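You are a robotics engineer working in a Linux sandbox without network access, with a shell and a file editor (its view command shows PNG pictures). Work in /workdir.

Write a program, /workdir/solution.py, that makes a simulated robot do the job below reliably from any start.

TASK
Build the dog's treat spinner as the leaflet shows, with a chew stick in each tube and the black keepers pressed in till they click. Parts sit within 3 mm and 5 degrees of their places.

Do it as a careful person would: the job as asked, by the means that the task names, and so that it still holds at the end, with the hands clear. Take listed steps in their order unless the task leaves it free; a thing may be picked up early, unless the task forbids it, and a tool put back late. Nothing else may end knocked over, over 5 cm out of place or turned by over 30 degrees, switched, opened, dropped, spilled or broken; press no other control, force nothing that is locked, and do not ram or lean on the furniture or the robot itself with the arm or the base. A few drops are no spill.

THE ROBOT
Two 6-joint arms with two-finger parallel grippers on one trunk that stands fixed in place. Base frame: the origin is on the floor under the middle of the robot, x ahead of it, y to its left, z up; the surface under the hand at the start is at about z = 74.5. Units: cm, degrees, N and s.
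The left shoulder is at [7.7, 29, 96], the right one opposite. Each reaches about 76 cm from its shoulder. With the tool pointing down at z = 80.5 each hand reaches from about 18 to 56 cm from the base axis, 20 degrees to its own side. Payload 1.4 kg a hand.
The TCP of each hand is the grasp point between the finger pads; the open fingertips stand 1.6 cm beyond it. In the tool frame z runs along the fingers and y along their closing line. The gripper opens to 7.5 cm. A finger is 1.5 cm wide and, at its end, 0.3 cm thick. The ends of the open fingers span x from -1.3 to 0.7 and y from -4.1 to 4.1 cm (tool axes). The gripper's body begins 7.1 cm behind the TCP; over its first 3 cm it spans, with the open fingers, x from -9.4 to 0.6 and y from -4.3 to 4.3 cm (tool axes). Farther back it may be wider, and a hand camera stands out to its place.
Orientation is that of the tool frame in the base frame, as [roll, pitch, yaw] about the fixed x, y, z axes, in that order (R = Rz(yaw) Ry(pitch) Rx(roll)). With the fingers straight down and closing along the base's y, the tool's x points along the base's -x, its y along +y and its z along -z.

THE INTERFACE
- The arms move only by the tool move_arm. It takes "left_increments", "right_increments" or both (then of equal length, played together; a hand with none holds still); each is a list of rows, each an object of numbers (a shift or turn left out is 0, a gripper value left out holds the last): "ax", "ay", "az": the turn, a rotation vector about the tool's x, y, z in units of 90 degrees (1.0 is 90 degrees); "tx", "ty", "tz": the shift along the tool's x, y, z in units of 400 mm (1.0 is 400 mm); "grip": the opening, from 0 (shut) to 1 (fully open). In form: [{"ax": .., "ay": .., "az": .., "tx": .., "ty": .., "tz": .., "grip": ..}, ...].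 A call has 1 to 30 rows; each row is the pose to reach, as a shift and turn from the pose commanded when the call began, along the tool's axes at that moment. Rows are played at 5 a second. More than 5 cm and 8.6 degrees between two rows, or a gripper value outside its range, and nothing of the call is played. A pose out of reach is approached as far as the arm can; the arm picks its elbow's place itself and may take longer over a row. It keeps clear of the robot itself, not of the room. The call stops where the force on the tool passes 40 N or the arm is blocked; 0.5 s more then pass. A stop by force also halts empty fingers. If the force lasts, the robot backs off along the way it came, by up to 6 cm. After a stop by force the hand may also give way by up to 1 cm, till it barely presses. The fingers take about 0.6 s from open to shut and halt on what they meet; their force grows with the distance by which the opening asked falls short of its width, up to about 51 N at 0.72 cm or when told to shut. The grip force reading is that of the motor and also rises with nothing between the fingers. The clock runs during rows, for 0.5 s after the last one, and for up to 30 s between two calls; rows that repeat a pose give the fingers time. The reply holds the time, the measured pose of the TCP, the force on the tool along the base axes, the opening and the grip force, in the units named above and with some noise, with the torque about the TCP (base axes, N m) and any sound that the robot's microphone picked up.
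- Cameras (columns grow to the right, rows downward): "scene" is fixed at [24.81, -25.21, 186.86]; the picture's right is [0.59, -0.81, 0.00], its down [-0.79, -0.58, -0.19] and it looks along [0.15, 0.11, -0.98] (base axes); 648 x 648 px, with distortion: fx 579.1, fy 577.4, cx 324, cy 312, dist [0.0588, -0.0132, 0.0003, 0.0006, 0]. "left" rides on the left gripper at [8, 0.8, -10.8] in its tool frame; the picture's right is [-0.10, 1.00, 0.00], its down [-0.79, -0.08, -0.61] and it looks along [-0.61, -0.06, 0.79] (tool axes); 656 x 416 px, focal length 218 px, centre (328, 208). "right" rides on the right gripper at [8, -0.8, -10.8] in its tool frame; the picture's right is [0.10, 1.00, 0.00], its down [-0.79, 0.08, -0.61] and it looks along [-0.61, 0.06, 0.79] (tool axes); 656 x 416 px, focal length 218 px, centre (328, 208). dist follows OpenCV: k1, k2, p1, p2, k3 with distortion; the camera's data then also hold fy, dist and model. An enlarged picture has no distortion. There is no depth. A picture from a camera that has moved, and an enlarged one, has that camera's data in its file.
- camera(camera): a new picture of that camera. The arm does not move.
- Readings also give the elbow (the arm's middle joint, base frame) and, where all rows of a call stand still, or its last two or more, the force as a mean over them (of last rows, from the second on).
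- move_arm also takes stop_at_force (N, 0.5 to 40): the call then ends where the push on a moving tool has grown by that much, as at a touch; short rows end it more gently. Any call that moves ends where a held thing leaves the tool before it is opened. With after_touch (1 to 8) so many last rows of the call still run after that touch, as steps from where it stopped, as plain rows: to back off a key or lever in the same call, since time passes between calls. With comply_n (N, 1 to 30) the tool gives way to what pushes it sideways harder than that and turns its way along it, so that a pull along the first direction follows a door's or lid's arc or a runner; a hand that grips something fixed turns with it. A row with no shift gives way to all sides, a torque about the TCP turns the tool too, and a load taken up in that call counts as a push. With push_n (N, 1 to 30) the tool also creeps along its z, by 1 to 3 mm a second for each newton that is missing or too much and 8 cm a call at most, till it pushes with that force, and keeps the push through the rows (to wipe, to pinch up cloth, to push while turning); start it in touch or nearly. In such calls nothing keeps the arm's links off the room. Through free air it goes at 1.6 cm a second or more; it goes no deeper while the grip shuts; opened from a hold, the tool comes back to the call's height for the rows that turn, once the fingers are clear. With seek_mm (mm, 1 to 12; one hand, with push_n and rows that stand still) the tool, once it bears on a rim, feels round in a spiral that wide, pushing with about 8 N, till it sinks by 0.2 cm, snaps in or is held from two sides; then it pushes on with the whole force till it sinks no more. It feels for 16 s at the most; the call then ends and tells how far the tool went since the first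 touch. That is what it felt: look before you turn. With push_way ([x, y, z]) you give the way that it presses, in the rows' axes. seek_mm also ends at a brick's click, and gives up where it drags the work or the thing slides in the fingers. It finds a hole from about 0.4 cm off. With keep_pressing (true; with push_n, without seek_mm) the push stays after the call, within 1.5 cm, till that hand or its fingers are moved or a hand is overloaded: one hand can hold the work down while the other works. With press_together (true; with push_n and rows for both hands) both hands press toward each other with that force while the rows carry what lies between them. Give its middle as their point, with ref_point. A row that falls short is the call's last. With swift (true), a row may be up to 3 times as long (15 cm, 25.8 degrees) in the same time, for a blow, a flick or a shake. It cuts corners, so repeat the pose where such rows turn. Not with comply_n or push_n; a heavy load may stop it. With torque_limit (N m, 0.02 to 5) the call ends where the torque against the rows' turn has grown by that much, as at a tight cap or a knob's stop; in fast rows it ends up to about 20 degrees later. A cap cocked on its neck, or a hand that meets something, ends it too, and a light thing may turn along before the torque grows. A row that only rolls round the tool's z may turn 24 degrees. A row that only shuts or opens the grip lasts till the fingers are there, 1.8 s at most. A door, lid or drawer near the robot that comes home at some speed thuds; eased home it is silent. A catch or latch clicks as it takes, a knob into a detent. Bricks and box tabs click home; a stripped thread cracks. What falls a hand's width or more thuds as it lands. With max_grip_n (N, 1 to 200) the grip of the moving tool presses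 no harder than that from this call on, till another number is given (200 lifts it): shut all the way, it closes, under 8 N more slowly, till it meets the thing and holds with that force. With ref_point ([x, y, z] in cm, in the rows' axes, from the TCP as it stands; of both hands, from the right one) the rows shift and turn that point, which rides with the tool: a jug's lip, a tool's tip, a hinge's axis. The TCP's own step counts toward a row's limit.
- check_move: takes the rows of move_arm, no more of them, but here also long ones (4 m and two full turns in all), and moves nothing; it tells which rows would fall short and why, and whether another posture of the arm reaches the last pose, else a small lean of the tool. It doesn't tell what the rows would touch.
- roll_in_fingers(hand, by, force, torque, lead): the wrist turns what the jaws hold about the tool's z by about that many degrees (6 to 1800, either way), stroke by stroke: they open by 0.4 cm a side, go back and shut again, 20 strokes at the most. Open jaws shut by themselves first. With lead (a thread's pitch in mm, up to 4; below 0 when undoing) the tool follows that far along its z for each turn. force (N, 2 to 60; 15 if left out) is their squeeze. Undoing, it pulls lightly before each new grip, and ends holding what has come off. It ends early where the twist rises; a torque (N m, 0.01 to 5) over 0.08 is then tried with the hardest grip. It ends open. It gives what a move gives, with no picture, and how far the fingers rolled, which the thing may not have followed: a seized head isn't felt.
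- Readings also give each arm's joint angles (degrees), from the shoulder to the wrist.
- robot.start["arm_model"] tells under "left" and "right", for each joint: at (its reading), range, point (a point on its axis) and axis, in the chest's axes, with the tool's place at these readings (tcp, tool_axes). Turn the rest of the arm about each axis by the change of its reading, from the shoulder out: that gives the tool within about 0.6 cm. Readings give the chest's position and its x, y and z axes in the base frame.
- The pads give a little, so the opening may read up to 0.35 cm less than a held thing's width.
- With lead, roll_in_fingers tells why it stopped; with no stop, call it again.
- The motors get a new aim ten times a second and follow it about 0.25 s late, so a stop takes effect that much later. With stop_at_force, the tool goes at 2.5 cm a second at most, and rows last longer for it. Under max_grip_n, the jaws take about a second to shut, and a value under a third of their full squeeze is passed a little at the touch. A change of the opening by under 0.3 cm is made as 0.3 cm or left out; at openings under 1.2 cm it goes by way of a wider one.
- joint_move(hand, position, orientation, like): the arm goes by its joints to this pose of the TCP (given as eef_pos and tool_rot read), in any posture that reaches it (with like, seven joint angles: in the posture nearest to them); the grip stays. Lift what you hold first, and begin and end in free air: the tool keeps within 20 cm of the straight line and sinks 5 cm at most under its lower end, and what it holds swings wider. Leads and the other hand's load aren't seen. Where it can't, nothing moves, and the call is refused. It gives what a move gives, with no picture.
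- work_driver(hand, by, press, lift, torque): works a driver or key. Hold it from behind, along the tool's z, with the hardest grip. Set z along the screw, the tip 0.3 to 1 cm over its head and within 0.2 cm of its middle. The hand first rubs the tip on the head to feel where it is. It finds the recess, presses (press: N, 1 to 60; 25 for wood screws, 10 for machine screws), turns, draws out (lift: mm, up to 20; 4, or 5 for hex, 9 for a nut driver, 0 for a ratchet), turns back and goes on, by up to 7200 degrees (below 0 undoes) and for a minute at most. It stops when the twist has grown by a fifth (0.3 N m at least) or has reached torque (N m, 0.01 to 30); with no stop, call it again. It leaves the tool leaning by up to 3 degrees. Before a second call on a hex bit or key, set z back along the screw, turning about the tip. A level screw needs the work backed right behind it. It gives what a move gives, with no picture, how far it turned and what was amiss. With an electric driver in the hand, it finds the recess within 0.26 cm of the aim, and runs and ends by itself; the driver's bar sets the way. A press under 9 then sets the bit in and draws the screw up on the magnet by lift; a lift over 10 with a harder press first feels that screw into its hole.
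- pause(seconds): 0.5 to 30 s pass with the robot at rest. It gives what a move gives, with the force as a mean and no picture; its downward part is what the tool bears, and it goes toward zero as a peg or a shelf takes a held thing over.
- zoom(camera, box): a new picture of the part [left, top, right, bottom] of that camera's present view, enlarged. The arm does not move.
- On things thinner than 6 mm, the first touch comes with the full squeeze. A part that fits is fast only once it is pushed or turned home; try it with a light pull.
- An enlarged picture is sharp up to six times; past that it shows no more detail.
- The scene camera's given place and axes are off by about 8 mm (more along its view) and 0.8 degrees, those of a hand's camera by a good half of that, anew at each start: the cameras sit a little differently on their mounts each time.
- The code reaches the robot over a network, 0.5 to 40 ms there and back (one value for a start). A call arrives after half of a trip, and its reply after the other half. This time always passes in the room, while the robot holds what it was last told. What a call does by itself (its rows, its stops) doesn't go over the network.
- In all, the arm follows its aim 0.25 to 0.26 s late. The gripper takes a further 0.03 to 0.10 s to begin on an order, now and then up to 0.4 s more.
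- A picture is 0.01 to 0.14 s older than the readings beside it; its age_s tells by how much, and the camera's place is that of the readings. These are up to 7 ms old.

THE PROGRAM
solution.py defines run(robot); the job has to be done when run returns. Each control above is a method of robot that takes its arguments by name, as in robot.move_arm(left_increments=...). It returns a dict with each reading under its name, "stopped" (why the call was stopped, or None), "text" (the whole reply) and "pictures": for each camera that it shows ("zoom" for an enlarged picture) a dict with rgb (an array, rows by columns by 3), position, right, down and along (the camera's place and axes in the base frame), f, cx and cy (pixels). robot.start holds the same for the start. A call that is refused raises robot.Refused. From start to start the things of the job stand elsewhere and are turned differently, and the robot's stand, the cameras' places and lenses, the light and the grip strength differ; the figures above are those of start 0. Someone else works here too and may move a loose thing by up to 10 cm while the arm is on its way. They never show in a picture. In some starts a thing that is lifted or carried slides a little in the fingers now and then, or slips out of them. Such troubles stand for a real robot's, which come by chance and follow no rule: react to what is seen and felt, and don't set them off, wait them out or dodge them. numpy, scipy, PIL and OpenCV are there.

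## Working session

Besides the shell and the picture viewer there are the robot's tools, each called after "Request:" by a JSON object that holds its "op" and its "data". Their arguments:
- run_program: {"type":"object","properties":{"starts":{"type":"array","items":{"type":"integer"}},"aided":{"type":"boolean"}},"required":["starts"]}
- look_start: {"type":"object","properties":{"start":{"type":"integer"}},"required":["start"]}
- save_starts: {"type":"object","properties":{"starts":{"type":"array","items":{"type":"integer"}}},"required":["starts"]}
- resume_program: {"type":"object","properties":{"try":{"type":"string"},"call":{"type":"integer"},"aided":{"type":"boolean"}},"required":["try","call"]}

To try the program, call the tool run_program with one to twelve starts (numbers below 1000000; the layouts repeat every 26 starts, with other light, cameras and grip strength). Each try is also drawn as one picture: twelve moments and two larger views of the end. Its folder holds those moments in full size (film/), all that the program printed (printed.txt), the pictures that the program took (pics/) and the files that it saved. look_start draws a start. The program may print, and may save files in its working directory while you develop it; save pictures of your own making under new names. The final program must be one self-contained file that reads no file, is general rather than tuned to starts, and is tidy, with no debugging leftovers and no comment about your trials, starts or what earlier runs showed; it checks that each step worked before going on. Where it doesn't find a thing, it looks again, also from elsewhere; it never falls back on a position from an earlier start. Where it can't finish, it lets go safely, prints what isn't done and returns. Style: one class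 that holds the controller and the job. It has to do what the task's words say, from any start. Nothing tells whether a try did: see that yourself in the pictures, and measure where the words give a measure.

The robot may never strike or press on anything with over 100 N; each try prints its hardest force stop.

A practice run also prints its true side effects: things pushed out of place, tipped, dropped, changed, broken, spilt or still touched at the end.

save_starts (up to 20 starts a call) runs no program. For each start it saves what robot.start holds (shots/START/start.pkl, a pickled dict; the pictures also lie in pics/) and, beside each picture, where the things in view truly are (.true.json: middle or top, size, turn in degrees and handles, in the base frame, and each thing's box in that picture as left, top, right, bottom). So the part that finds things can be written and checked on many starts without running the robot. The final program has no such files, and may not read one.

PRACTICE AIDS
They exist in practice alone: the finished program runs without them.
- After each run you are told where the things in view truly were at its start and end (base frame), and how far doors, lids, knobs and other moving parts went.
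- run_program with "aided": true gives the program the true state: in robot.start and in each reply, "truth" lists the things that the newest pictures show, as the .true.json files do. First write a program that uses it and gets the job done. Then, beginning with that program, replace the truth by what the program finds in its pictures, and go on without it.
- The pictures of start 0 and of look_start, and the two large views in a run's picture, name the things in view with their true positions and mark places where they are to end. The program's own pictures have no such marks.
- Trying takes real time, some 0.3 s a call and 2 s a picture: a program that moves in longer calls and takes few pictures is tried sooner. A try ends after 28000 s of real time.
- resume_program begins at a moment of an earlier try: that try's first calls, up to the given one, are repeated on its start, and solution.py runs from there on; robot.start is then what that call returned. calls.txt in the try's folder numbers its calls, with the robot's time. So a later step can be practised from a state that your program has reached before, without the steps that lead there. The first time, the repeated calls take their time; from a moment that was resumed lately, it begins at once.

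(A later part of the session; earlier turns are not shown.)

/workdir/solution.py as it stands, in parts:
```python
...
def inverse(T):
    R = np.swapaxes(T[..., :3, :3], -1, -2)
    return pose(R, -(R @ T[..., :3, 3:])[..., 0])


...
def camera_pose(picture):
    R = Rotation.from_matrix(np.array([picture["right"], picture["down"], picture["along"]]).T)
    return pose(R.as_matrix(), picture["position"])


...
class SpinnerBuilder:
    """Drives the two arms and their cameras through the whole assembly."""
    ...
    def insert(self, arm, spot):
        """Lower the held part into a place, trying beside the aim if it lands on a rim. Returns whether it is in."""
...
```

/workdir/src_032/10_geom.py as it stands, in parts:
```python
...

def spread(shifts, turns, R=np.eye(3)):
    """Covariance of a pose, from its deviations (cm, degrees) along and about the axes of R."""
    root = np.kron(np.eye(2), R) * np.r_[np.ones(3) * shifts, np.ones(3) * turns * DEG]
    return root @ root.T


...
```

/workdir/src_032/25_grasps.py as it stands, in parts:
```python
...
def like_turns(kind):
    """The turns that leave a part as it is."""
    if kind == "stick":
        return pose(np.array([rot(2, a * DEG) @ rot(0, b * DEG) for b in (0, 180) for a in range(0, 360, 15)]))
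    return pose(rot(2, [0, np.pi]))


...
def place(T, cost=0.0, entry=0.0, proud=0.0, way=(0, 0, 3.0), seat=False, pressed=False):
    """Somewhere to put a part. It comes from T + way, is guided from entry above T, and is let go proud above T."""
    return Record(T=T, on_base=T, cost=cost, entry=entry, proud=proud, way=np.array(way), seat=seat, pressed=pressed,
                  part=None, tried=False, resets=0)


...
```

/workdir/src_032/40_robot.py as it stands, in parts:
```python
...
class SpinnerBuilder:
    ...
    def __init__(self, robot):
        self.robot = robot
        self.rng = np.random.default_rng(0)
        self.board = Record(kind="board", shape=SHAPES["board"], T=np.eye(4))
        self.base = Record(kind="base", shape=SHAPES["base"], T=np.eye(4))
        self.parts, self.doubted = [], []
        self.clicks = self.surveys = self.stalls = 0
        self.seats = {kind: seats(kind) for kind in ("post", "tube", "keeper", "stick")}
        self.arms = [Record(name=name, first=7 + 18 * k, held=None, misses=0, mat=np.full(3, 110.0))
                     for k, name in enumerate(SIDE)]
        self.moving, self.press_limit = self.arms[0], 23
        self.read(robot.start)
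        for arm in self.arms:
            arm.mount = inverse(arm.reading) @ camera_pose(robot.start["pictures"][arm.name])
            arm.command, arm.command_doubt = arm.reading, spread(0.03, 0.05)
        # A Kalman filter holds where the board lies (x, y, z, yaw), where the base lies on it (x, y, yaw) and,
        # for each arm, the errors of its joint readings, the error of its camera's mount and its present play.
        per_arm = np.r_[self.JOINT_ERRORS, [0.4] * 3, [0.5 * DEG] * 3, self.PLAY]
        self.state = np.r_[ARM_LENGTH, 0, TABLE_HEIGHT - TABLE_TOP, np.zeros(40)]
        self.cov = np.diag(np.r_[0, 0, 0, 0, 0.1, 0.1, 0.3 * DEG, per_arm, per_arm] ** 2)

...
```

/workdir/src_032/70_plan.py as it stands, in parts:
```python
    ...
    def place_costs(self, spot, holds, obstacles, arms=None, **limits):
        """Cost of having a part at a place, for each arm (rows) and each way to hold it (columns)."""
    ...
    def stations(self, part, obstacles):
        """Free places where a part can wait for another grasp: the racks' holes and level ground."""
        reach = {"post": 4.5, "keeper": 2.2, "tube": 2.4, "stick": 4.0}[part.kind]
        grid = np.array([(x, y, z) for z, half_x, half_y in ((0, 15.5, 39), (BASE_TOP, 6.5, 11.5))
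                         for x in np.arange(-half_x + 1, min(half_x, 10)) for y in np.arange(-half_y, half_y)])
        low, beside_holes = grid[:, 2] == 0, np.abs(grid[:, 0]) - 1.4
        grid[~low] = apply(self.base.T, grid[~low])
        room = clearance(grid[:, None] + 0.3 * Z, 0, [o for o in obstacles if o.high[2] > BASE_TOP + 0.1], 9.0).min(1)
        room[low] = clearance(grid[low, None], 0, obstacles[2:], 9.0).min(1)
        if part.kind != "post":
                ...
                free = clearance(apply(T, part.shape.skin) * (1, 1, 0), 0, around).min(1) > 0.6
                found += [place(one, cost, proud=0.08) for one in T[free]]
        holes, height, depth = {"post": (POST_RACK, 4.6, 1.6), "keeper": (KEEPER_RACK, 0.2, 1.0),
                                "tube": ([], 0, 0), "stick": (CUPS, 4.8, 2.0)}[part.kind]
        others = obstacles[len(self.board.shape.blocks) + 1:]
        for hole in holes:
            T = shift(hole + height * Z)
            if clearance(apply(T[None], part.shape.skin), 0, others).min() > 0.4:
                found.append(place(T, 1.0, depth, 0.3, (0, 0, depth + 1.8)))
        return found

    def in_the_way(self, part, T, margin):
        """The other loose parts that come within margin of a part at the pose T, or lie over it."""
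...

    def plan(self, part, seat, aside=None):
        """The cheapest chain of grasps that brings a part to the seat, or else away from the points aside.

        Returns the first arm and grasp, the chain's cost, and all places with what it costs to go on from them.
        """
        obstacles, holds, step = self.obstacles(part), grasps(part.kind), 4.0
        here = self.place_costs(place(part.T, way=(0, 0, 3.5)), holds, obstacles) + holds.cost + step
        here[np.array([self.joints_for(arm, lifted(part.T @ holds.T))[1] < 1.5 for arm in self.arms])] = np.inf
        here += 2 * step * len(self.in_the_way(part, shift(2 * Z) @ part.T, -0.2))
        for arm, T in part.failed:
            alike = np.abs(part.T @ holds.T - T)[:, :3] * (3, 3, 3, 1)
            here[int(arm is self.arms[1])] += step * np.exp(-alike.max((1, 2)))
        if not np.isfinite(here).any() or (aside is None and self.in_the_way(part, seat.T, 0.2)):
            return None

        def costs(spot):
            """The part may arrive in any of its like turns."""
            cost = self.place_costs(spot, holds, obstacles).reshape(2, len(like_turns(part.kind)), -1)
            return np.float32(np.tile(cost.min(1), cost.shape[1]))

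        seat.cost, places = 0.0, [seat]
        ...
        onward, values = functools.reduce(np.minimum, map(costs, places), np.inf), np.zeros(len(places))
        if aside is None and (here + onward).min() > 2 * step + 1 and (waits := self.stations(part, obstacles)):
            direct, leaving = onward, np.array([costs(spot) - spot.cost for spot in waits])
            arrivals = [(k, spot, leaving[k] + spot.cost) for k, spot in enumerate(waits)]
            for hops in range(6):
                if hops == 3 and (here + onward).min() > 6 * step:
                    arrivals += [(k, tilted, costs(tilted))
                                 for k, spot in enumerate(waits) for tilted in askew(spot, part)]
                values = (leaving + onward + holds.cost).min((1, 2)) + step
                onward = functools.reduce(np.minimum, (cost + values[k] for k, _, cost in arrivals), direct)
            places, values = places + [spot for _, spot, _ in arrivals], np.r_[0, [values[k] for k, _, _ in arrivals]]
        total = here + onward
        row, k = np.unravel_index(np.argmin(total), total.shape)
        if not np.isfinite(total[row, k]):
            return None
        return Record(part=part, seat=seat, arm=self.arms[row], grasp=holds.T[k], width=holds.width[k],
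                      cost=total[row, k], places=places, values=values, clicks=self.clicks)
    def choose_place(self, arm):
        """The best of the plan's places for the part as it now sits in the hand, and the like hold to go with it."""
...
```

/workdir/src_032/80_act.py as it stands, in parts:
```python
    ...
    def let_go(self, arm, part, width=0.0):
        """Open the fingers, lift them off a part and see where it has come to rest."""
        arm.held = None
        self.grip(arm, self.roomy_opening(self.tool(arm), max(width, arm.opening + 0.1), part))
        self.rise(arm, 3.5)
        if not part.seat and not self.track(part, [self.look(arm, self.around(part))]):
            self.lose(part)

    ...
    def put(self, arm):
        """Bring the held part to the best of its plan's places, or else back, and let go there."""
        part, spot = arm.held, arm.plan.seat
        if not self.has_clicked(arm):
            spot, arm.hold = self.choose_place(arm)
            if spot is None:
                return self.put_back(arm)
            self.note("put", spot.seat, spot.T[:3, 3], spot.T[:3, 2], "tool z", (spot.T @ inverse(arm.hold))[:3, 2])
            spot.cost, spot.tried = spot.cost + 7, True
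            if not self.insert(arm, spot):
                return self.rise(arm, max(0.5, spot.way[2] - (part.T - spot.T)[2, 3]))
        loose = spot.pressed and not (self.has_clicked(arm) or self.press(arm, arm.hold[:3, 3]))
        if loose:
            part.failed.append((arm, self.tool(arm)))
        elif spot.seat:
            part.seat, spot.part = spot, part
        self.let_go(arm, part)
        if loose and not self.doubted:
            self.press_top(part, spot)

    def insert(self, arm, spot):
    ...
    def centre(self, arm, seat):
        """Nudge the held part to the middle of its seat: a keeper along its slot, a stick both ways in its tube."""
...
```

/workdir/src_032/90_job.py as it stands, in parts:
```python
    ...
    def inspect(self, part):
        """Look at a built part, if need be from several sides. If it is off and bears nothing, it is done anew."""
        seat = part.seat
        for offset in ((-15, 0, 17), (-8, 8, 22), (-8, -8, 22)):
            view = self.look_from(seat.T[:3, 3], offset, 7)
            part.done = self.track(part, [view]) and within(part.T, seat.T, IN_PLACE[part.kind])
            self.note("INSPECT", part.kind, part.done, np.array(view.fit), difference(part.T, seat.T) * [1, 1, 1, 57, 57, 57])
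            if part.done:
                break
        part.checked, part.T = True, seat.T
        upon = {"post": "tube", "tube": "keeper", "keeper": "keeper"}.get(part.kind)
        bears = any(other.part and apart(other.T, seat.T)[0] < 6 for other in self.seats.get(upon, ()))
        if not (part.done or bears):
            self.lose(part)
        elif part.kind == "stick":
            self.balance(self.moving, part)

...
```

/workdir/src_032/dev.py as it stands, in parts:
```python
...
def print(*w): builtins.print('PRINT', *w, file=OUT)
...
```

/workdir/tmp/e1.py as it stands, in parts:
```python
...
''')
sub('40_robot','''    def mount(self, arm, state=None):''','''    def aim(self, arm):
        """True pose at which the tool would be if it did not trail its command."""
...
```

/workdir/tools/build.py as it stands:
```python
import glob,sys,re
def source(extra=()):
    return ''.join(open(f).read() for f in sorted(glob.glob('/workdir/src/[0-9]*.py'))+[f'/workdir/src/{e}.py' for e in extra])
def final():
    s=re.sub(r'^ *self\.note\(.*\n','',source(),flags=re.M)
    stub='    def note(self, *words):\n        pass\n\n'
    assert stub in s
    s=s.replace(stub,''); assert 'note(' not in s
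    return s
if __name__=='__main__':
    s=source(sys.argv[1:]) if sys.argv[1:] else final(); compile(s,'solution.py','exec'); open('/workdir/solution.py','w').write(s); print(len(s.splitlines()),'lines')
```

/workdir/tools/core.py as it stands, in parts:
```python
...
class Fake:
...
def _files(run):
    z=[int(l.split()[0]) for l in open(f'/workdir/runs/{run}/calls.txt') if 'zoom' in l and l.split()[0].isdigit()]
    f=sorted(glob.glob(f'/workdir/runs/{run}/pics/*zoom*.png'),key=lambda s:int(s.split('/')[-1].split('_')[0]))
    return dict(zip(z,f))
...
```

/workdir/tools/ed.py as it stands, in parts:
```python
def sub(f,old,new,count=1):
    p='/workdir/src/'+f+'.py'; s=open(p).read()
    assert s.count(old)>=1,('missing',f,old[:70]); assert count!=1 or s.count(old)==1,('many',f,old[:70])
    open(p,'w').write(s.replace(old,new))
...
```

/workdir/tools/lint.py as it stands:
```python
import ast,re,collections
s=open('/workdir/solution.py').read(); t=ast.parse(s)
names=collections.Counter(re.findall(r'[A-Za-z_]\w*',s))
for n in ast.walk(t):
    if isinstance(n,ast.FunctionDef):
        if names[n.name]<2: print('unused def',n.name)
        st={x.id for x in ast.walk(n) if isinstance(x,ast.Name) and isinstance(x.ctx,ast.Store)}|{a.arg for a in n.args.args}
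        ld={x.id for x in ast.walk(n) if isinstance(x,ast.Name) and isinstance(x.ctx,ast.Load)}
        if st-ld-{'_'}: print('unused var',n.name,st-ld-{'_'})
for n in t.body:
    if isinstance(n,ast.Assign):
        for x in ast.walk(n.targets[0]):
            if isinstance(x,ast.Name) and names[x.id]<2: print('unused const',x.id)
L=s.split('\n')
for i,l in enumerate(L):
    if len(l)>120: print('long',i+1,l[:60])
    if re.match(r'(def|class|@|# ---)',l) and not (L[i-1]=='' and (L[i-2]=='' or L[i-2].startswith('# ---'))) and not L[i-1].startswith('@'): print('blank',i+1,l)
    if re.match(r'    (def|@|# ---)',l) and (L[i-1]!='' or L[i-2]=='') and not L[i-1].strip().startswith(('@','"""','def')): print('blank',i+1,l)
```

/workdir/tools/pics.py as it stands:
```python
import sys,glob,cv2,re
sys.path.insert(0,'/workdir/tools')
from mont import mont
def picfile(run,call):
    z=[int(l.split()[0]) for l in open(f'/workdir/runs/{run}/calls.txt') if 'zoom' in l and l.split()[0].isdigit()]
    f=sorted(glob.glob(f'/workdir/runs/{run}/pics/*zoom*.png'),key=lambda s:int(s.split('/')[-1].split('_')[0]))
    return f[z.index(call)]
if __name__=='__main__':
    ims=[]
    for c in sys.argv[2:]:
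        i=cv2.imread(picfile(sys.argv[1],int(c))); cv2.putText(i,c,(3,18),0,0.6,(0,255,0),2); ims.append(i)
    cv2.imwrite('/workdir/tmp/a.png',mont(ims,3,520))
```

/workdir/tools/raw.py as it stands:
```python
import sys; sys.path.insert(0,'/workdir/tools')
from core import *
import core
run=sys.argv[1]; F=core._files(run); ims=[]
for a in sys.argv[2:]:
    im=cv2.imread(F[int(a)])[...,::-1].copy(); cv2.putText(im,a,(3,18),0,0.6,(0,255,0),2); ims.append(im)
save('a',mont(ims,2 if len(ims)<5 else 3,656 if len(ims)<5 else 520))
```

View /workdir/runs/033_start2023/film.png

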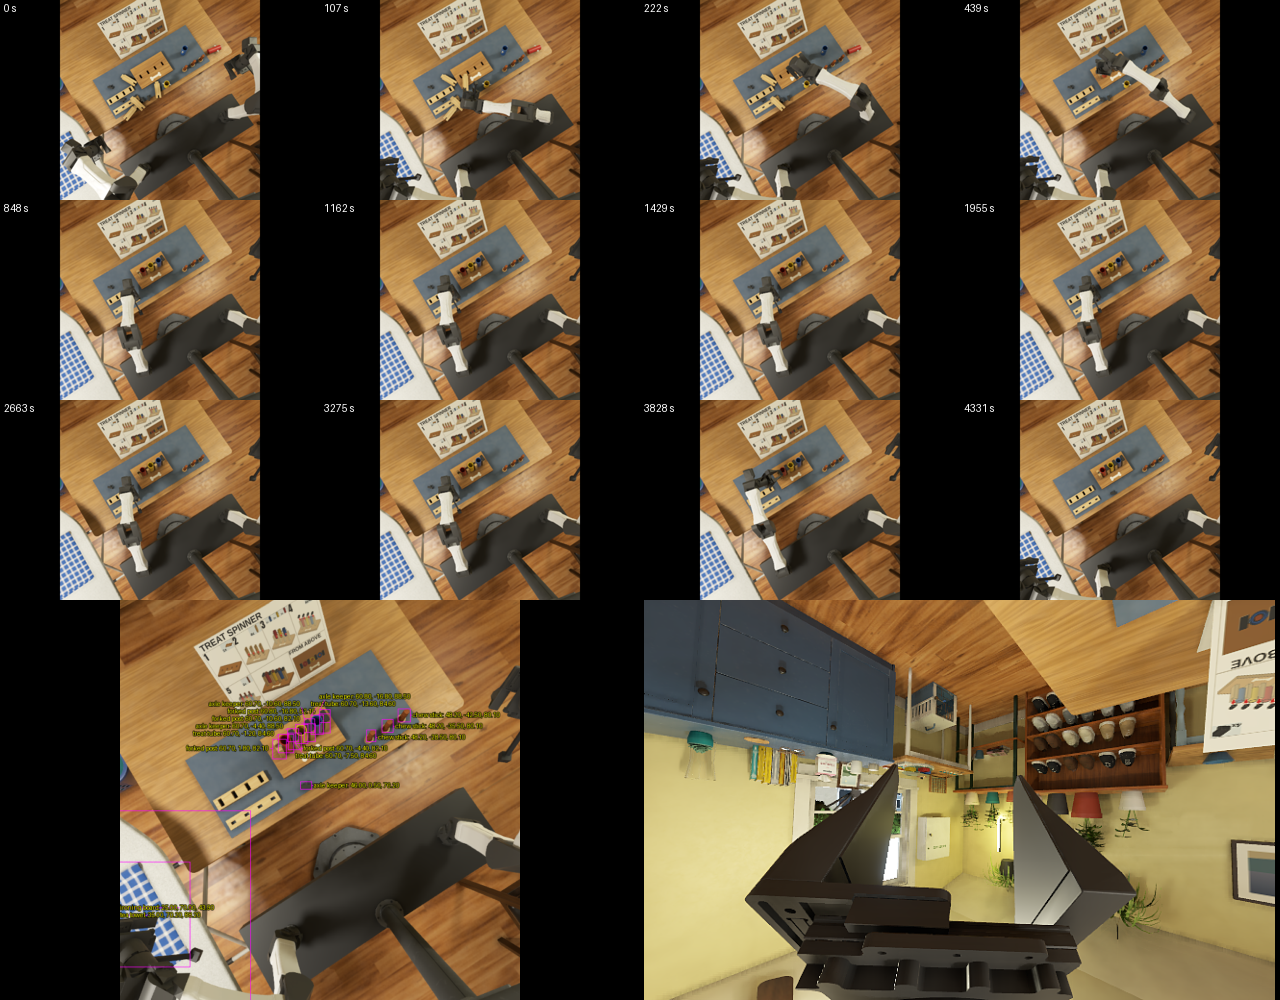

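```bash
cd /workdir; cmp solution.py runs/033_start2023/solution.py; grep pause runs/033_start2023/calls.txt; cat > tmp/tr2.py <<'E'
import sys,json; sys.path.insert(0,'/workdir/tools')
from core import *
import core
run=sys.argv[1]; F=core._files(run)
b=SpinnerBuilder(Fake(int(run.split('start')[1]))); arm=b.arms[0]
np.set_printoptions(precision=1,suppress=True)
out=[]
for n in sorted(F):
    if int(sys.argv[2])<=n<=int(sys.argv[3]) and n-1 not in F:
        p=json.load(open(F[n][:-3]+'json')); T=camera_pose(p)@inverse(arm.mount); out.append('%d(%.0f,%.0f,%.0f)'%(n,*T[:3,3]))
print(*out)
E
python3 tmp/tr2.py 033_start2023 600 1400
```

```text
3775 3481.7 s pause
4237 4033.4 s pause
600(53,-1,85) 603(49,14,82) 606(48,14,80) 611(48,14,79) 615(48,14,82) 620(45,14,83) 626(45,15,83) 632(45,15,83) 637(48,17,101) 640(53,24,99) 643(53,14,100) 646(48,13,82) 652(47,13,82) 655(47,12,81) 658(47,12,80) 667(47,12,80) 676(47,12,80) 685(47,12,80) 694(47,12,80) 703(47,12,80) 712(47,12,80) 717(47,12,79) 721(47,12,82) 726(44,15,83) 732(45,15,83) 735(58,-10,95) 738(58,-10,92) 747(58,-10,92) 756(59,-10,93) 765(59,-10,93) 774(59,-10,93) 783(59,-10,93) 792(59,-10,93) 799(58,-10,92) 803(59,-10,93) 812(59,-10,93) 821(59,-10,93) 830(59,-10,93) 839(59,-10,93) 849(59,-10,94) 856(45,14,83) 859(45,14,83) 866(45,15,84) 871(45,18,101) 874(50,23,99) 877(54,12,101) 882(46,15,84) 889(45,15,84) 894(48,17,102) 897(52,26,99) 900(52,15,100) 905(49,15,85) 911(49,15,84) 917(49,15,85) 922(48,13,83) 928(48,13,83) 931(48,12,81) 934(48,12,80) 939(48,12,79) 943(48,12,82) 946(47,12,82) 952(47,12,82) 955(47,12,82) 958(47,12,81) 963(47,12,79) 967(47,12,82) 970(47,12,82) 976(47,12,82) 979(47,12,82) 982(47,12,80) 991(47,12,80) 996(47,12,79) 1000(47,12,83) 1003(47,12,83) 1009(47,12,82) 1012(47,12,82) 1015(47,12,80) 1020(47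,12,79) 1024(47,12,82) 1027(47,12,83) 1033(47,12,82) 1036(47,12,82) 1039(47,12,81) 1048(47,12,80) 1053(47,12,79) 1057(47,12,83) 1060(47,12,83) 1066(47,12,82) 1069(47,12,82) 1072(47,12,80) 1081(47,12,80) 1086(47,12,79) 1090(47,12,83) 1093(48,12,83) 1099(48,12,82) 1102(48,12,82) 1105(48,12,80) 1110(48,12,79) 1114(48,12,83) 1117(47,12,83) 1123(47,12,82) 1126(48,12,81) 1129(47,13,80) 1135(47,12,79) 1139(47,12,83) 1142(47,12,83) 1148(47,13,82) 1151(47,12,81) 1154(47,12,80) 1163(47,12,80) 1168(47,12,79) 1172(47,12,83) 1175(47,12,83) 1181(47,12,82) 1184(47,13,81) 1187(47,13,80) 1196(47,12,80) 1202(47,12,79) 1206(47,12,83) 1209(47,12,83) 1215(47,13,82) 1218(47,12,82) 1221(47,12,80) 1230(47,12,80) 1235(47,12,79) 1239(47,12,83) 1242(48,12,83) 1248(48,12,82) 1251(48,12,82) 1254(48,12,80) 1261(48,12,80) 1265(48,12,80) 1270(48,12,79) 1274(48,12,83) 1277(48,12,83) 1283(48,12,82) 1286(48,12,82) 1289(48,12,81) 1294(48,12,79) 1298(48,12,83) 1301(47,12,83) 1307(47,12,82) 1310(48,12,81) 1313(48,13,80) 1322(47,13,80) 1328(47,12,79) 1332(47,12,83) 1335(47,12,82) 1341(47,12,82) 1344(47,12,81) 1347(47,12,80) 1356(47,12,80) 1361(47,12,79) 1365(47,12,83) 1368(48,12,83) 1374(48,12,82) 1377(48,12,81) 1380(48,12,80) 1385(48,12,79) 1389(48,12,83) 1392(47,12,83) 1398(47,12,82)
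```

```bash
cd /workdir && python3 tools/raw.py 033_start2023 727 733 739 800 850 860 971 977 1010; python3 tmp/tr2.py 033_start2023 380 600;  python3 tmp/tr2.py 033_start2023 1400 4454 | tr ' ' '\n' | grep -v "(4[5-9],1[1-5],[78]" | tr '\n' ' ' | cut -c1-1500
```

```text
382(61,-7,93) 392(61,-7,91) 399(52,-2,93) 403(60,-34,86) 409(59,-34,85) 412(46,-11,85) 415(46,-10,83) 421(46,-10,85) 424(45,-10,89) 430(45,-10,89) 433(56,-14,93) 437(61,-14,93) 446(61,-14,91) 453(57,-11,96) 457(45,5,82) 463(45,5,82) 466(55,-1,84) 469(54,-1,82) 476(54,-1,85) 479(53,-1,85) 485(53,-1,85) 488(49,14,82) 491(48,14,80) 498(48,14,79) 502(48,14,82) 507(45,14,83) 513(45,15,83) 516(59,-16,95) 519(58,-16,93) 526(58,-16,92) 529(58,-16,92) 532(58,-16,92) 535(58,-16,92) 549(58,-16,95) 552(60,-16,94) 555(61,-17,93) 569(57,-15,100) 572(45,10,82) 578(45,10,82) 581(54,1,84) 584(53,1,81) 590(53,1,84) 594(53,-1,85) 600(53,-1,85)
3778(47,15,101) 3781(50,25,99) 3784(50,14,101) 3798(58,-9,95) 3801(58,-10,93) 3812(58,-10,92) 3815(58,-10,92) 3818(58,-10,92) 3821(58,-10,92) 3824(58,-10,92) 3828(58,-10,93) 3838(58,-10,93) 3844(59,-10,92) 3848(58,-10,93) 3857(58,-10,92) 3871(55,-7,100) 3875(65,26,82) 3881(65,26,82) 3884(48,26,81) 3887(47,26,80) 3892(47,25,79) 3896(47,25,82) 3900(48,24,82) 3906(48,24,82) 3935(58,-3,95) 3938(59,-4,93) 3945(58,-4,92) 3948(58,-4,92) 3961(57,-6,101) 3965(50,27,101) 3968(53,34,99) 3971(55,22,102) 3981(43,17,100) 3984(53,23,102) 3987(51,11,100) 3996(45,19,100) 3999(53,26,103) 4002(51,15,99) 4005(53,31,81) 4011(53,32,81) 4014(46,-1,81) 4017(46,-1,79) 4024(46,-1,82) 4027(48,1,81) 4033(48,0,81) 4037(60,3,94) 4041(45,0,82) 4044(44,-0,80) 4050(44,-0,83) 4053(45,-0,83) 4059(45,-0,82) 4062(60,3,94) 4066(45,-0,82) 4069(45,-0,80) 4075(45,-0,82) 4078(44,-0,82) 4084(45,-0,82) 4087(60,3,94) 4091(44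,-0,82) 4094(45,-0,80) 4100(45,-0,83) 4103(44,-0,82) 4109(44,-0,82) 4112(60,3,94) 4116(44,-0,82) 4119(45,-0,80) 4125(45,-0,82) 4128(45,-0,82) 4134(45,-0,82) 4137(60,3,94) 4141(45,-0,82) 4144(44,-0,80) 4150(45,-0,82) 4153(45,-0,82) 4159(45,-0,82) 4162(60,3,94) 4166(45,-0,82) 4169(45,-0,80) 4175(44,-0,82) 4178(44,-0,82) 4184(45,-0,82) 4187(60,3,94) 4191(45,-0,82) 4194(44,-0,80) 4200(45,-0,83) 4203(45,-0,82) 4209(44,-0,82) 4212(60,3,94) 4216(44,-0,82) 4219(44,-0,80) 4225(45,-0,82) 4228(44,-0,82) 4234(44,-0,82) 4241(43,-3,103) 4245(51,10,100) 4249(52,-11,102) 4253(41,3,81) 4259(41,4,81) 4262(45,1,82) 426
```

View /workdir/tmp/a.png

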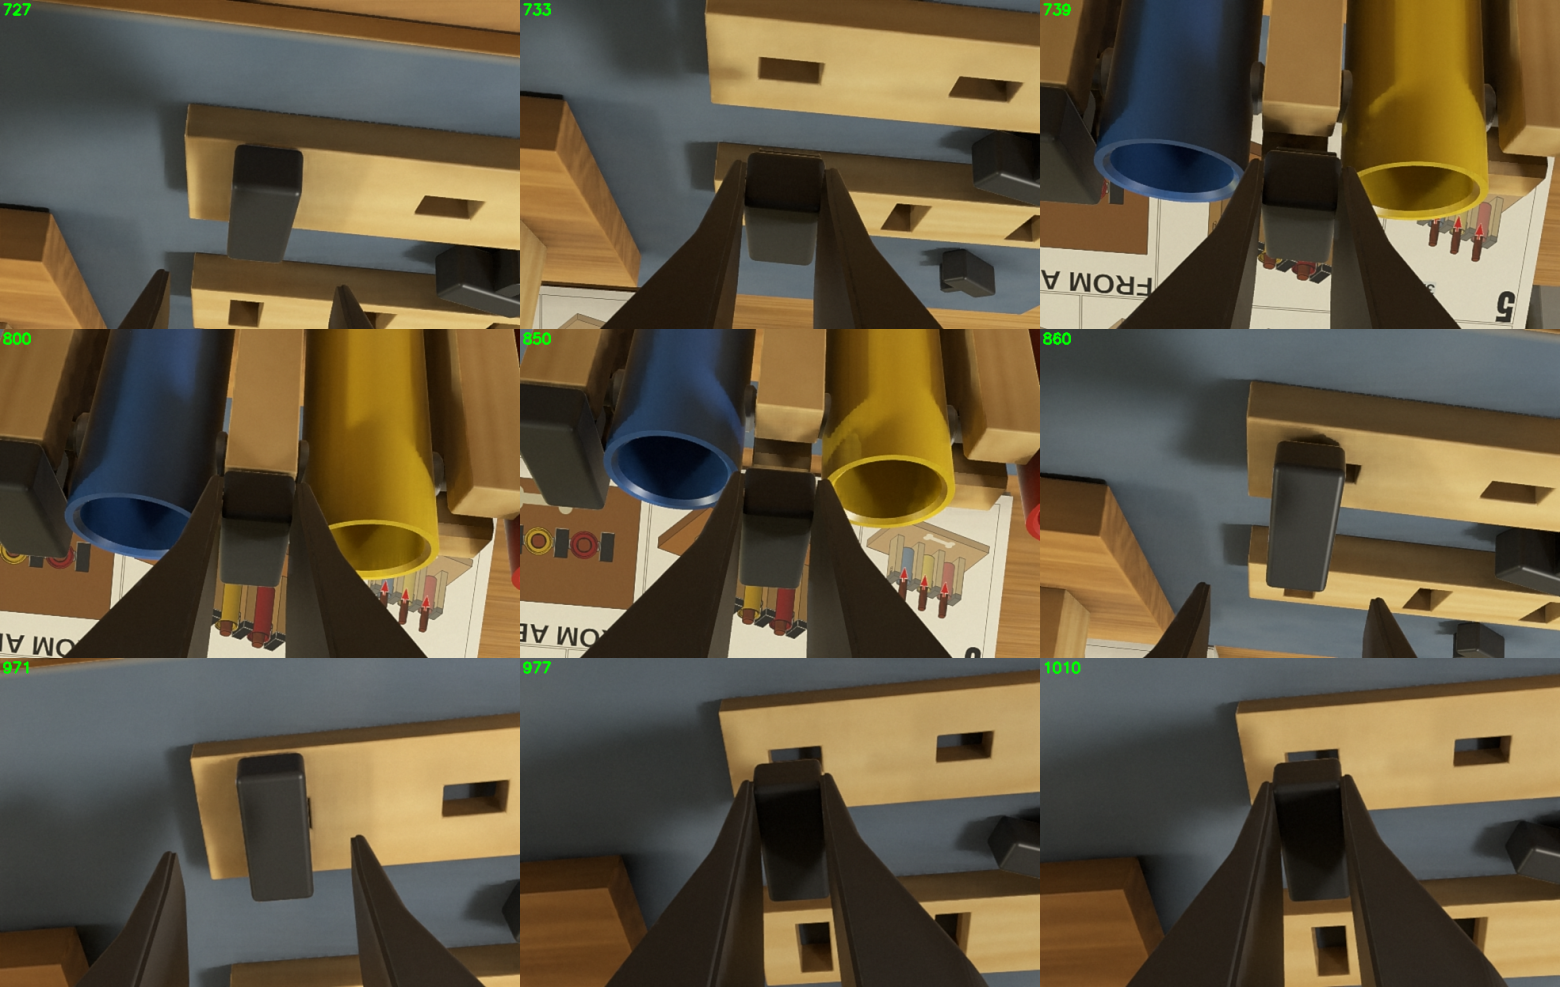

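```bash
cd /workdir && python3 tools/raw.py 033_start2023 4054 4060 4063 4062 4070 4076
```

```text
(no output)
```

View /workdir/tmp/a.png

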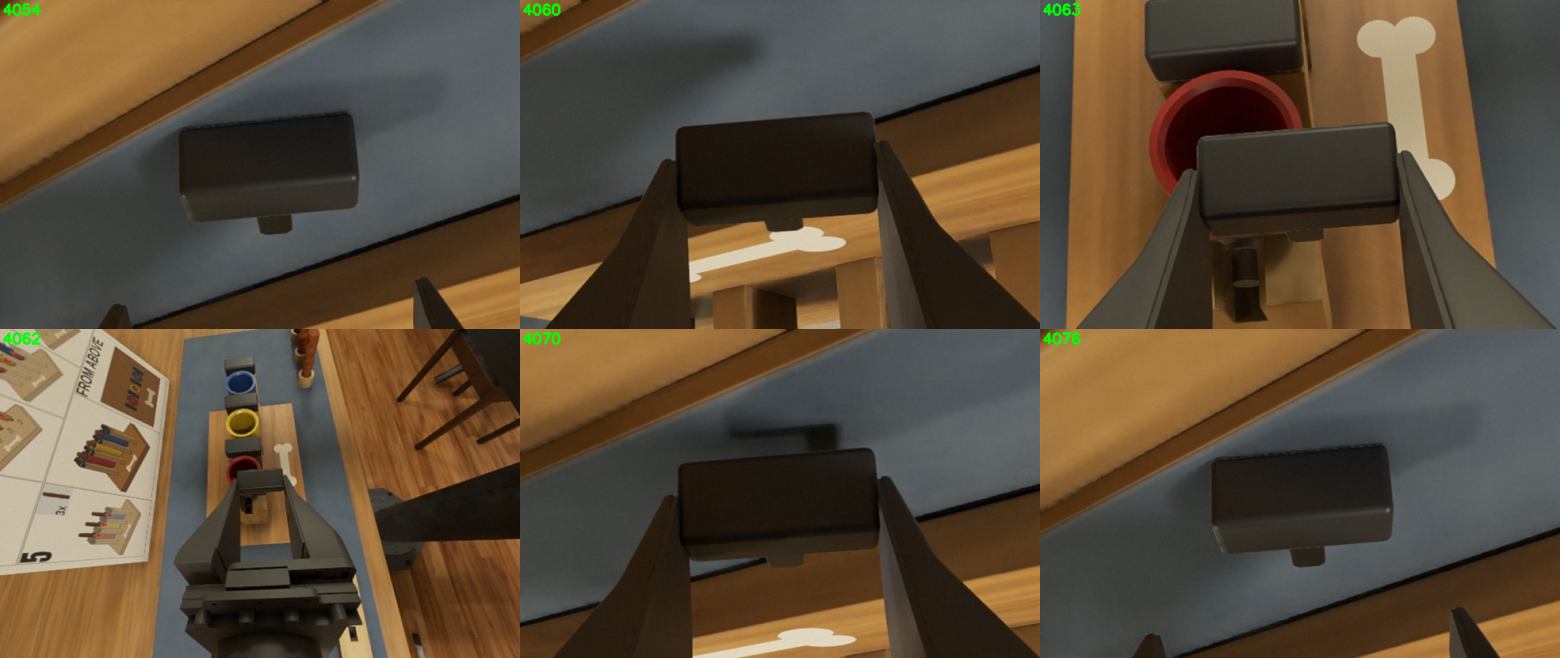

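```bash
cd /workdir && python3 - <<'E'
import sys; sys.path.insert(0,'tools')
from ed import *
sub('10_geom','''def spread(''','''def likeness(poses, T):
    """How much (0 to 1) poses resemble the pose T."""
    return np.exp(-(np.abs(poses - T)[..., :3, :] * (3, 3, 3, 1)).max((-2, -1)))


def spread(''')
sub('40_robot','self.parts, self.doubted = [], []','self.parts, self.doubted, self.attempts = [], [], []')
sub('70_plan','''    def plan(self, part, seat, aside=None):''','''    def repeats(self, holds):
        """For each arm (rows) and way to hold a part (columns), how often it was repeated since the last progress."""
        turns = len(like_turns(holds.kind))
        count = np.zeros((2, len(holds.T) // turns))
        for plan, _ in self.attempts:
            if plan.part.kind == holds.kind:
                count[int(plan.arm is self.arms[1])] += likeness(holds.T, plan.grasp).reshape(turns, -1).max(0)
        return np.tile((count - 1).clip(0), turns)

    def plan(self, part, seat, aside=None):''')
sub('70_plan','''        here = self.place_costs(place(part.T, way=(0, 0, 3.5)), holds, obstacles) + holds.cost + step
''','''        grasping = holds.cost + step * (1 + self.repeats(holds))
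        here = self.place_costs(place(part.T, way=(0, 0, 3.5)), holds, obstacles) + grasping
''')
sub('70_plan','''            alike = np.abs(part.T @ holds.T - T)[:, :3] * (3, 3, 3, 1)
            here[int(arm is self.arms[1])] += step * np.exp(-alike.max((1, 2)))
''','''            here[int(arm is self.arms[1])] += step * likeness(part.T @ holds.T, T)
''')
sub('70_plan','values = (leaving + onward + holds.cost).min((1, 2)) + step','values = (leaving + onward + grasping).min((1, 2))')
sub('70_plan','''                found.append(place(T, 1.0, depth, 0.3, (0, 0, depth + 1.8)))
''','''                found.append(place(T, 1.0, depth, 0.3, (0, 0, depth + 1.8)))
        for spot in found:
            spot.cost += 2 * max(sum(likeness(T, spot.T) for _, T in self.attempts) - 1, 0)
''')
sub('70_plan','''"""Free places where a part can wait for another grasp: the racks' holes and level ground."""''','''"""Free places where a part can wait for another grasp: holes and level ground, dearer with each visit."""''')
sub('80_act','''            spot, arm.hold = self.choose_place(arm)
''','''            spot, arm.hold = self.choose_place(arm)
            self.attempts.append((arm.plan, (spot or part).T))
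''')
sub('80_act','''            part.seat, spot.part = spot, part
        self.let_go(arm, part)
''','''            part.seat, spot.part = spot, part
        else:
            part.failed.clear()
        self.let_go(arm, part)
''')
sub('90_job','''            if part.done:
                break
''','''            if part.done:
                self.attempts.clear()
                break
''')
E
grep -n "def put(" -A28 src/80_act.py; python3 tools/build.py && python3 tools/lint.py; python3 tools/build.py dev; python3 - <<'E'
import sys; sys.path.insert(0,'/workdir/tools')
from u import *
print([(n,tuple(np.round(centre(n),1).tolist())) for n in range(26) if centre(n)[0]>55])
E
```

```text
83:    def put(self, arm):
84-        """Bring the held part to the best of its plan's places, or else back, and let go there."""
85-        part, spot = arm.held, arm.plan.seat
86-        if not self.has_clicked(arm):
87-            spot, arm.hold = self.choose_place(arm)
88-            self.attempts.append((arm.plan, (spot or part).T))
89-            if spot is None:
90-                return self.put_back(arm)
91-            self.note("put", spot.seat, spot.T[:3, 3], spot.T[:3, 2], "tool z", (spot.T @ inverse(arm.hold))[:3, 2])
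92-            spot.cost, spot.tried = spot.cost + 7, True
93-            if not self.insert(arm, spot):
94-                return self.rise(arm, max(0.5, spot.way[2] - (part.T - spot.T)[2, 3]))
95-        loose = spot.pressed and not (self.has_clicked(arm) or self.press(arm, arm.hold[:3, 3]))
96-        if loose:
97-            part.failed.append((arm, self.tool(arm)))
98-        elif spot.seat:
99-            part.seat, spot.part = spot, part
100-        else:
101-            part.failed.clear()
102-        self.let_go(arm, part)
103-        if loose and not self.doubted:
104-            self.press_top(part, spot)
105-
106-    def insert(self, arm, spot):
107-        """Lower the held part into a place, trying beside the aim if it lands on a rim. Returns whether it is in."""
108-        def tool_at(offset):
109-            return shift(offset) @ spot.T @ inverse(arm.hold)
110-
111-        planned = tool_at(spot.way)
2016 lines
unused def run
unused def __init__
2082 lines
[(2, (60.7, 2.5)), (7, (55.7, -7.5)), (8, (55.7, 7.5)), (9, (55.7, -7.5)), (10, (55.7, 7.5)), (19, (60.7, -2.5)), (21, (60.7, -7.5)), (24, (60.7, 2.5))]
```

Request:
{"op": "run_program", "data": {"starts": [2023,2021,2026,2049], "aided": true}}

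```text
start 2023: the program ran to its end; ended at 1381 s after 1166 calls; force stops 0; side effects: none; picture: runs/034_start2023/film.png
truly, at the start (base frame, cm): forked post middle [45.3, 14.1, 77.0], turned 180.0 degrees; forked post middle [42.2, 21.9, 75.9], turned 0.0 degrees; forked post middle [46.0, -3.6, 76.2], turned -11.0 degrees; forked post middle [63.5, 10.7, 76.2], turned -148.0 degrees; treat tube middle [49.4, -55.3, 76.4], turned 169.0 degrees; chew stick middle [48.2, -28.5, 80.1], turned -90.0 degrees; treat tube middle [45.2, -10.7, 80.0], turned -131.0 degrees; chew stick middle [48.2, -35.5, 80.1], turned -90.0 degrees; treat tube middle [59.6, -34.8, 80.0], turned -69.0 degrees; chew stick middle [48.2, -42.5, 80.1], turned -90.0 degrees; axle keeper middle [44.0, 4.9, 76.2], turned -164.0 degrees; axle keeper middle [66.1, 24.5, 76.2], turned -46.0 degrees; axle keeper middle [45.4, 10.2, 76.2], turned 107.0 degrees; axle keeper middle [52.6, 22.4, 76.2], turned 160.0 degrees; tea towel middle [35.0, 70.2, 88.2], its own corners [[18.3, 81.5, 88.0], [18.5, 81.1, 88.2], [19.2, 81.2, 88.3], [19.6, 81.2, 88.6]], 27% lying open; ironing board middle [25.0, 70.0, 43.9], turned 0.0 degrees
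truly, at the end (base frame, cm): forked post middle [60.7, -10.6, 82.1], turned 90.0 degrees; forked post middle [60.7, -16.8, 82.1], turned 90.0 degrees; forked post middle [60.7, 1.8, 82.1], turned -90.0 degrees; forked post middle [60.7, -4.4, 82.1], turned -90.0 degrees; treat tube middle [60.7, -1.3, 84.6], turned -90.0 degrees; chew stick middle [60.8, -7.5, 86.1], turned -76.0 degrees; treat tube middle [60.7, -7.5, 84.6], turned -90.0 degrees; chew stick middle [60.8, -1.3, 86.1], turned -73.0 degrees; treat tube middle [60.7, -13.8, 84.6], turned 90.0 degrees; chew stick middle [60.8, -13.7, 86.1], turned -69.0 degrees; axle keeper middle [60.7, -16.8, 88.5], turned 90.0 degrees; axle keeper middle [60.7, -4.4, 88.5], turned 90.0 degrees; axle keeper middle [60.7, -10.6, 88.5], turned 90.0 degrees; axle keeper middle [60.7, 1.8, 88.5], turned 90.0 degrees; tea towel middle [35.0, 70.2, 88.2], its own corners [[18.3, 81.5, 88.0], [18.5, 81.1, 88.2], [19.2, 81.2, 88.3], [19.6, 81.2, 88.6]], 27% lying open; ironing board middle [25.0, 70.0, 43.9], turned 0.0 degrees

start 2021: the program ran to its end; ended at 1398 s after 1180 calls; force stops 0; side effects: none; picture: runs/034_start2021/film.png
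truly, at the start (base frame, cm): forked post middle [44.7, 39.4, 76.1], turned -90.0 degrees; forked post middle [44.6, 6.0, 76.2], turned -23.0 degrees; forked post middle [62.8, 33.1, 76.2], turned 67.0 degrees; forked post middle [56.4, 36.6, 77.8], turned -80.0 degrees; treat tube middle [59.7, -41.8, 80.0], turned 13.0 degrees; chew stick middle [48.2, -23.5, 80.1], turned -90.0 degrees; treat tube middle [46.1, -15.3, 80.0], turned -161.0 degrees; chew stick middle [48.2, -30.5, 80.1], turned -90.0 degrees; treat tube middle [54.6, -33.5, 80.0], turned -126.0 degrees; chew stick middle [48.2, -37.5, 80.1], turned -90.0 degrees; axle keeper middle [43.4, 32.3, 76.2], turned 179.0 degrees; axle keeper middle [66.4, 27.1, 76.2], turned 84.0 degrees; axle keeper middle [47.2, -0.6, 76.2], turned -99.0 degrees; axle keeper middle [43.0, 18.5, 76.0], turned 180.0 degrees; spinner work board middle [60.7, -2.5, 75.9], turned -90.0 degrees; spinner base middle [60.7, -2.5, 76.4], turned -90.0 degrees
truly, at the end (base frame, cm): forked post middle [60.7, -11.8, 82.1], turned 90.0 degrees; forked post middle [60.7, -5.6, 82.1], turned -90.0 degrees; forked post middle [60.7, 6.8, 82.1], turned -90.0 degrees; forked post middle [60.7, 0.6, 82.1], turned -90.0 degrees; treat tube middle [60.7, 3.6, 84.6], turned -90.0 degrees; chew stick middle [60.8, 3.6, 86.1], turned -90.0 degrees; treat tube middle [60.7, -2.5, 84.6], turned -90.0 degrees; chew stick middle [60.8, -2.5, 86.1], turned -90.0 degrees; treat tube middle [60.6, -8.7, 84.6], turned -91.0 degrees; chew stick middle [60.9, -8.4, 86.1], turned -2.0 degrees; axle keeper middle [60.7, 0.6, 88.5], turned 90.0 degrees; axle keeper middle [60.7, 6.8, 88.5], turned 90.0 degrees; axle keeper middle [60.7, -5.6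, 88.5], turned 90.0 degrees; axle keeper middle [60.7, -11.8, 88.5], turned 90.0 degrees; tea towel middle [35.0, 75.2, 88.2], its own corners [[18.3, 86.5, 88.0], [18.5, 86.1, 88.2], [19.2, 86.2, 88.3], [19.6, 86.2, 88.6]], 27% lying open; ironing board middle [25.0, 75.0, 43.9], turned 0.0 degrees

start 2026: the program ran to its end; ended at 1438 s after 1196 calls; force stops 0; side effects: none; picture: runs/034_start2026/film.png
truly, at the start (base frame, cm): forked post middle [45.6, 34.8, 77.7], turned -93.0 degrees; forked post middle [66.1, 42.7, 76.2], turned -52.0 degrees; forked post middle [64.8, 32.0, 76.2], turned -41.0 degrees; forked post middle [49.3, 8.2, 81.5], turned -21.0 degrees; treat tube middle [56.0, -28.8, 80.0], turned 111.0 degrees; chew stick middle [48.2, -18.5, 80.1], turned -90.0 degrees; treat tube middle [47.6, -10.5, 80.0], turned -14.0 degrees; chew stick middle [48.2, -25.5, 80.1], turned -90.0 degrees; treat tube middle [64.9, -33.0, 80.0], turned 97.0 degrees; chew stick middle [48.2, -32.5, 80.1], turned -90.0 degrees; axle keeper middle [47.3, 45.7, 75.7], turned 61.0 degrees; axle keeper middle [57.8, 44.8, 75.9], turned 90.0 degrees; axle keeper middle [44.4, 31.5, 76.2], turned 50.0 degrees; axle keeper middle [41.2, 38.4, 75.4], turned -171.0 degrees; tea towel middle [35.0, 80.2, 88.2], its own corners [[18.3, 91.5, 88.0], [18.5, 91.1, 88.2], [19.2, 91.2, 88.3], [19.6, 91.2, 88.6]], 27% lying open; ironing board middle [25.0, 80.0, 43.9], turned 0.0 degrees
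truly, at the end (base frame, cm): forked post middle [60.7, 11.8, 82.1], turned -90.0 degrees; forked post middle [60.7, -0.6, 82.1], turned 90.0 degrees; forked post middle [60.7, 5.6, 82.1], turned -90.0 degrees; forked post middle [60.7, -6.8, 82.1], turned -89.0 degrees; treat tube middle [60.8, 8.6, 84.6], turned 90.0 degrees; chew stick middle [60.6, 8.7, 86.1], turned -90.0 degrees; treat tube middle [60.7, 2.4, 84.6], turned 90.0 degrees; chew stick middle [60.8, 2.4, 86.1], turned -15.0 degrees; treat tube middle [60.7, -3.8, 84.6], turned -90.0 degrees; chew stick middle [60.8, -3.7, 86.1], turned -93.0 degrees; axle keeper middle [60.7, 5.6, 88.5], turned -91.0 degrees; axle keeper middle [60.7, -0.6, 88.5], turned -90.0 degrees; axle keeper middle [60.7, -6.8, 88.5], turned -90.0 degrees; axle keeper middle [60.7, 11.8, 88.5], turned 90.0 degrees; tea towel middle [35.0, 80.2, 88.2], its own corners [[18.3, 91.5, 88.0], [18.5, 91.1, 88.2], [19.2, 91.2, 88.3], [19.6, 91.2, 88.6]], 27% lying open; ironing board middle [25.0, 80.0, 43.9], turned 0.0 degrees

start 2049: the program ran to its end; ended at 1194 s after 1042 calls; force stops 0; side effects: none; picture: runs/034_start2049/film.png
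truly, at the start (base frame, cm): forked post middle [45.3, 14.1, 77.0], turned 180.0 degrees; forked post middle [42.2, 21.9, 75.9], turned 0.0 degrees; forked post middle [46.0, -3.6, 76.2], turned -11.0 degrees; forked post middle [63.5, 10.7, 76.2], turned -148.0 degrees; treat tube middle [49.4, -55.3, 76.4], turned 169.0 degrees; chew stick middle [48.2, -28.5, 80.1], turned -90.0 degrees; treat tube middle [45.2, -10.7, 80.0], turned -131.0 degrees; chew stick middle [48.2, -35.5, 80.1], turned -90.0 degrees; treat tube middle [59.6, -34.8, 80.0], turned -69.0 degrees; chew stick middle [48.2, -42.5, 80.1], turned -90.0 degrees; axle keeper middle [44.0, 4.9, 76.2], turned -164.0 degrees; axle keeper middle [66.1, 24.5, 76.2], turned -46.0 degrees; axle keeper middle [45.4, 10.2, 76.2], turned 107.0 degrees; axle keeper middle [52.6, 22.4, 76.2], turned 160.0 degrees; tea towel middle [35.0, 70.2, 88.2], its own corners [[18.3, 81.5, 88.0], [18.5, 81.1, 88.2], [19.2, 81.2, 88.3], [19.6, 81.2, 88.6]], 27% lying open; ironing board middle [25.0, 70.0, 43.9], turned 0.0 degrees
truly, at the end (base frame, cm): forked post middle [60.7, -4.4, 82.1], turned 90.0 degrees; forked post middle [60.7, -10.6, 82.1], turned -90.0 degrees; forked post middle [60.7, -16.8, 82.1], turned 90.0 degrees; forked post middle [60.7, 1.8, 82.1], turned -90.0 degrees; treat tube middle [60.7, -1.3, 84.6], turned -89.0 degrees; chew stick middle [60.7, -7.5, 86.1], turned -75.0 degrees; treat tube middle [60.8, -7.6, 84.6], turned -90.0 degrees; chew stick middle [60.7, -1.4, 86.1], turned -75.0 degrees; treat tube middle [60.8, -13.8, 84.6], turned 90.0 degrees; chew stick middle [60.5, -13.8, 86.1], turned -45.0 degrees; axle keeper middle [60.7, -10.6, 88.5], turned 90.0 degrees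; axle keeper middle [60.7, -4.4, 88.5], turned 91.0 degrees; axle keeper middle [60.7, -16.8, 88.5], turned 90.0 degrees; axle keeper middle [60.7, 1.8, 88.5], turned 90.0 degrees; tea towel middle [35.0, 70.2, 88.2], its own corners [[18.3, 81.5, 88.0], [18.5, 81.1, 88.2], [19.2, 81.2, 88.3], [19.6, 81.2, 88.6]], 27% lying open; ironing board middle [25.0, 70.0, 43.9], turned 0.0 degrees
```

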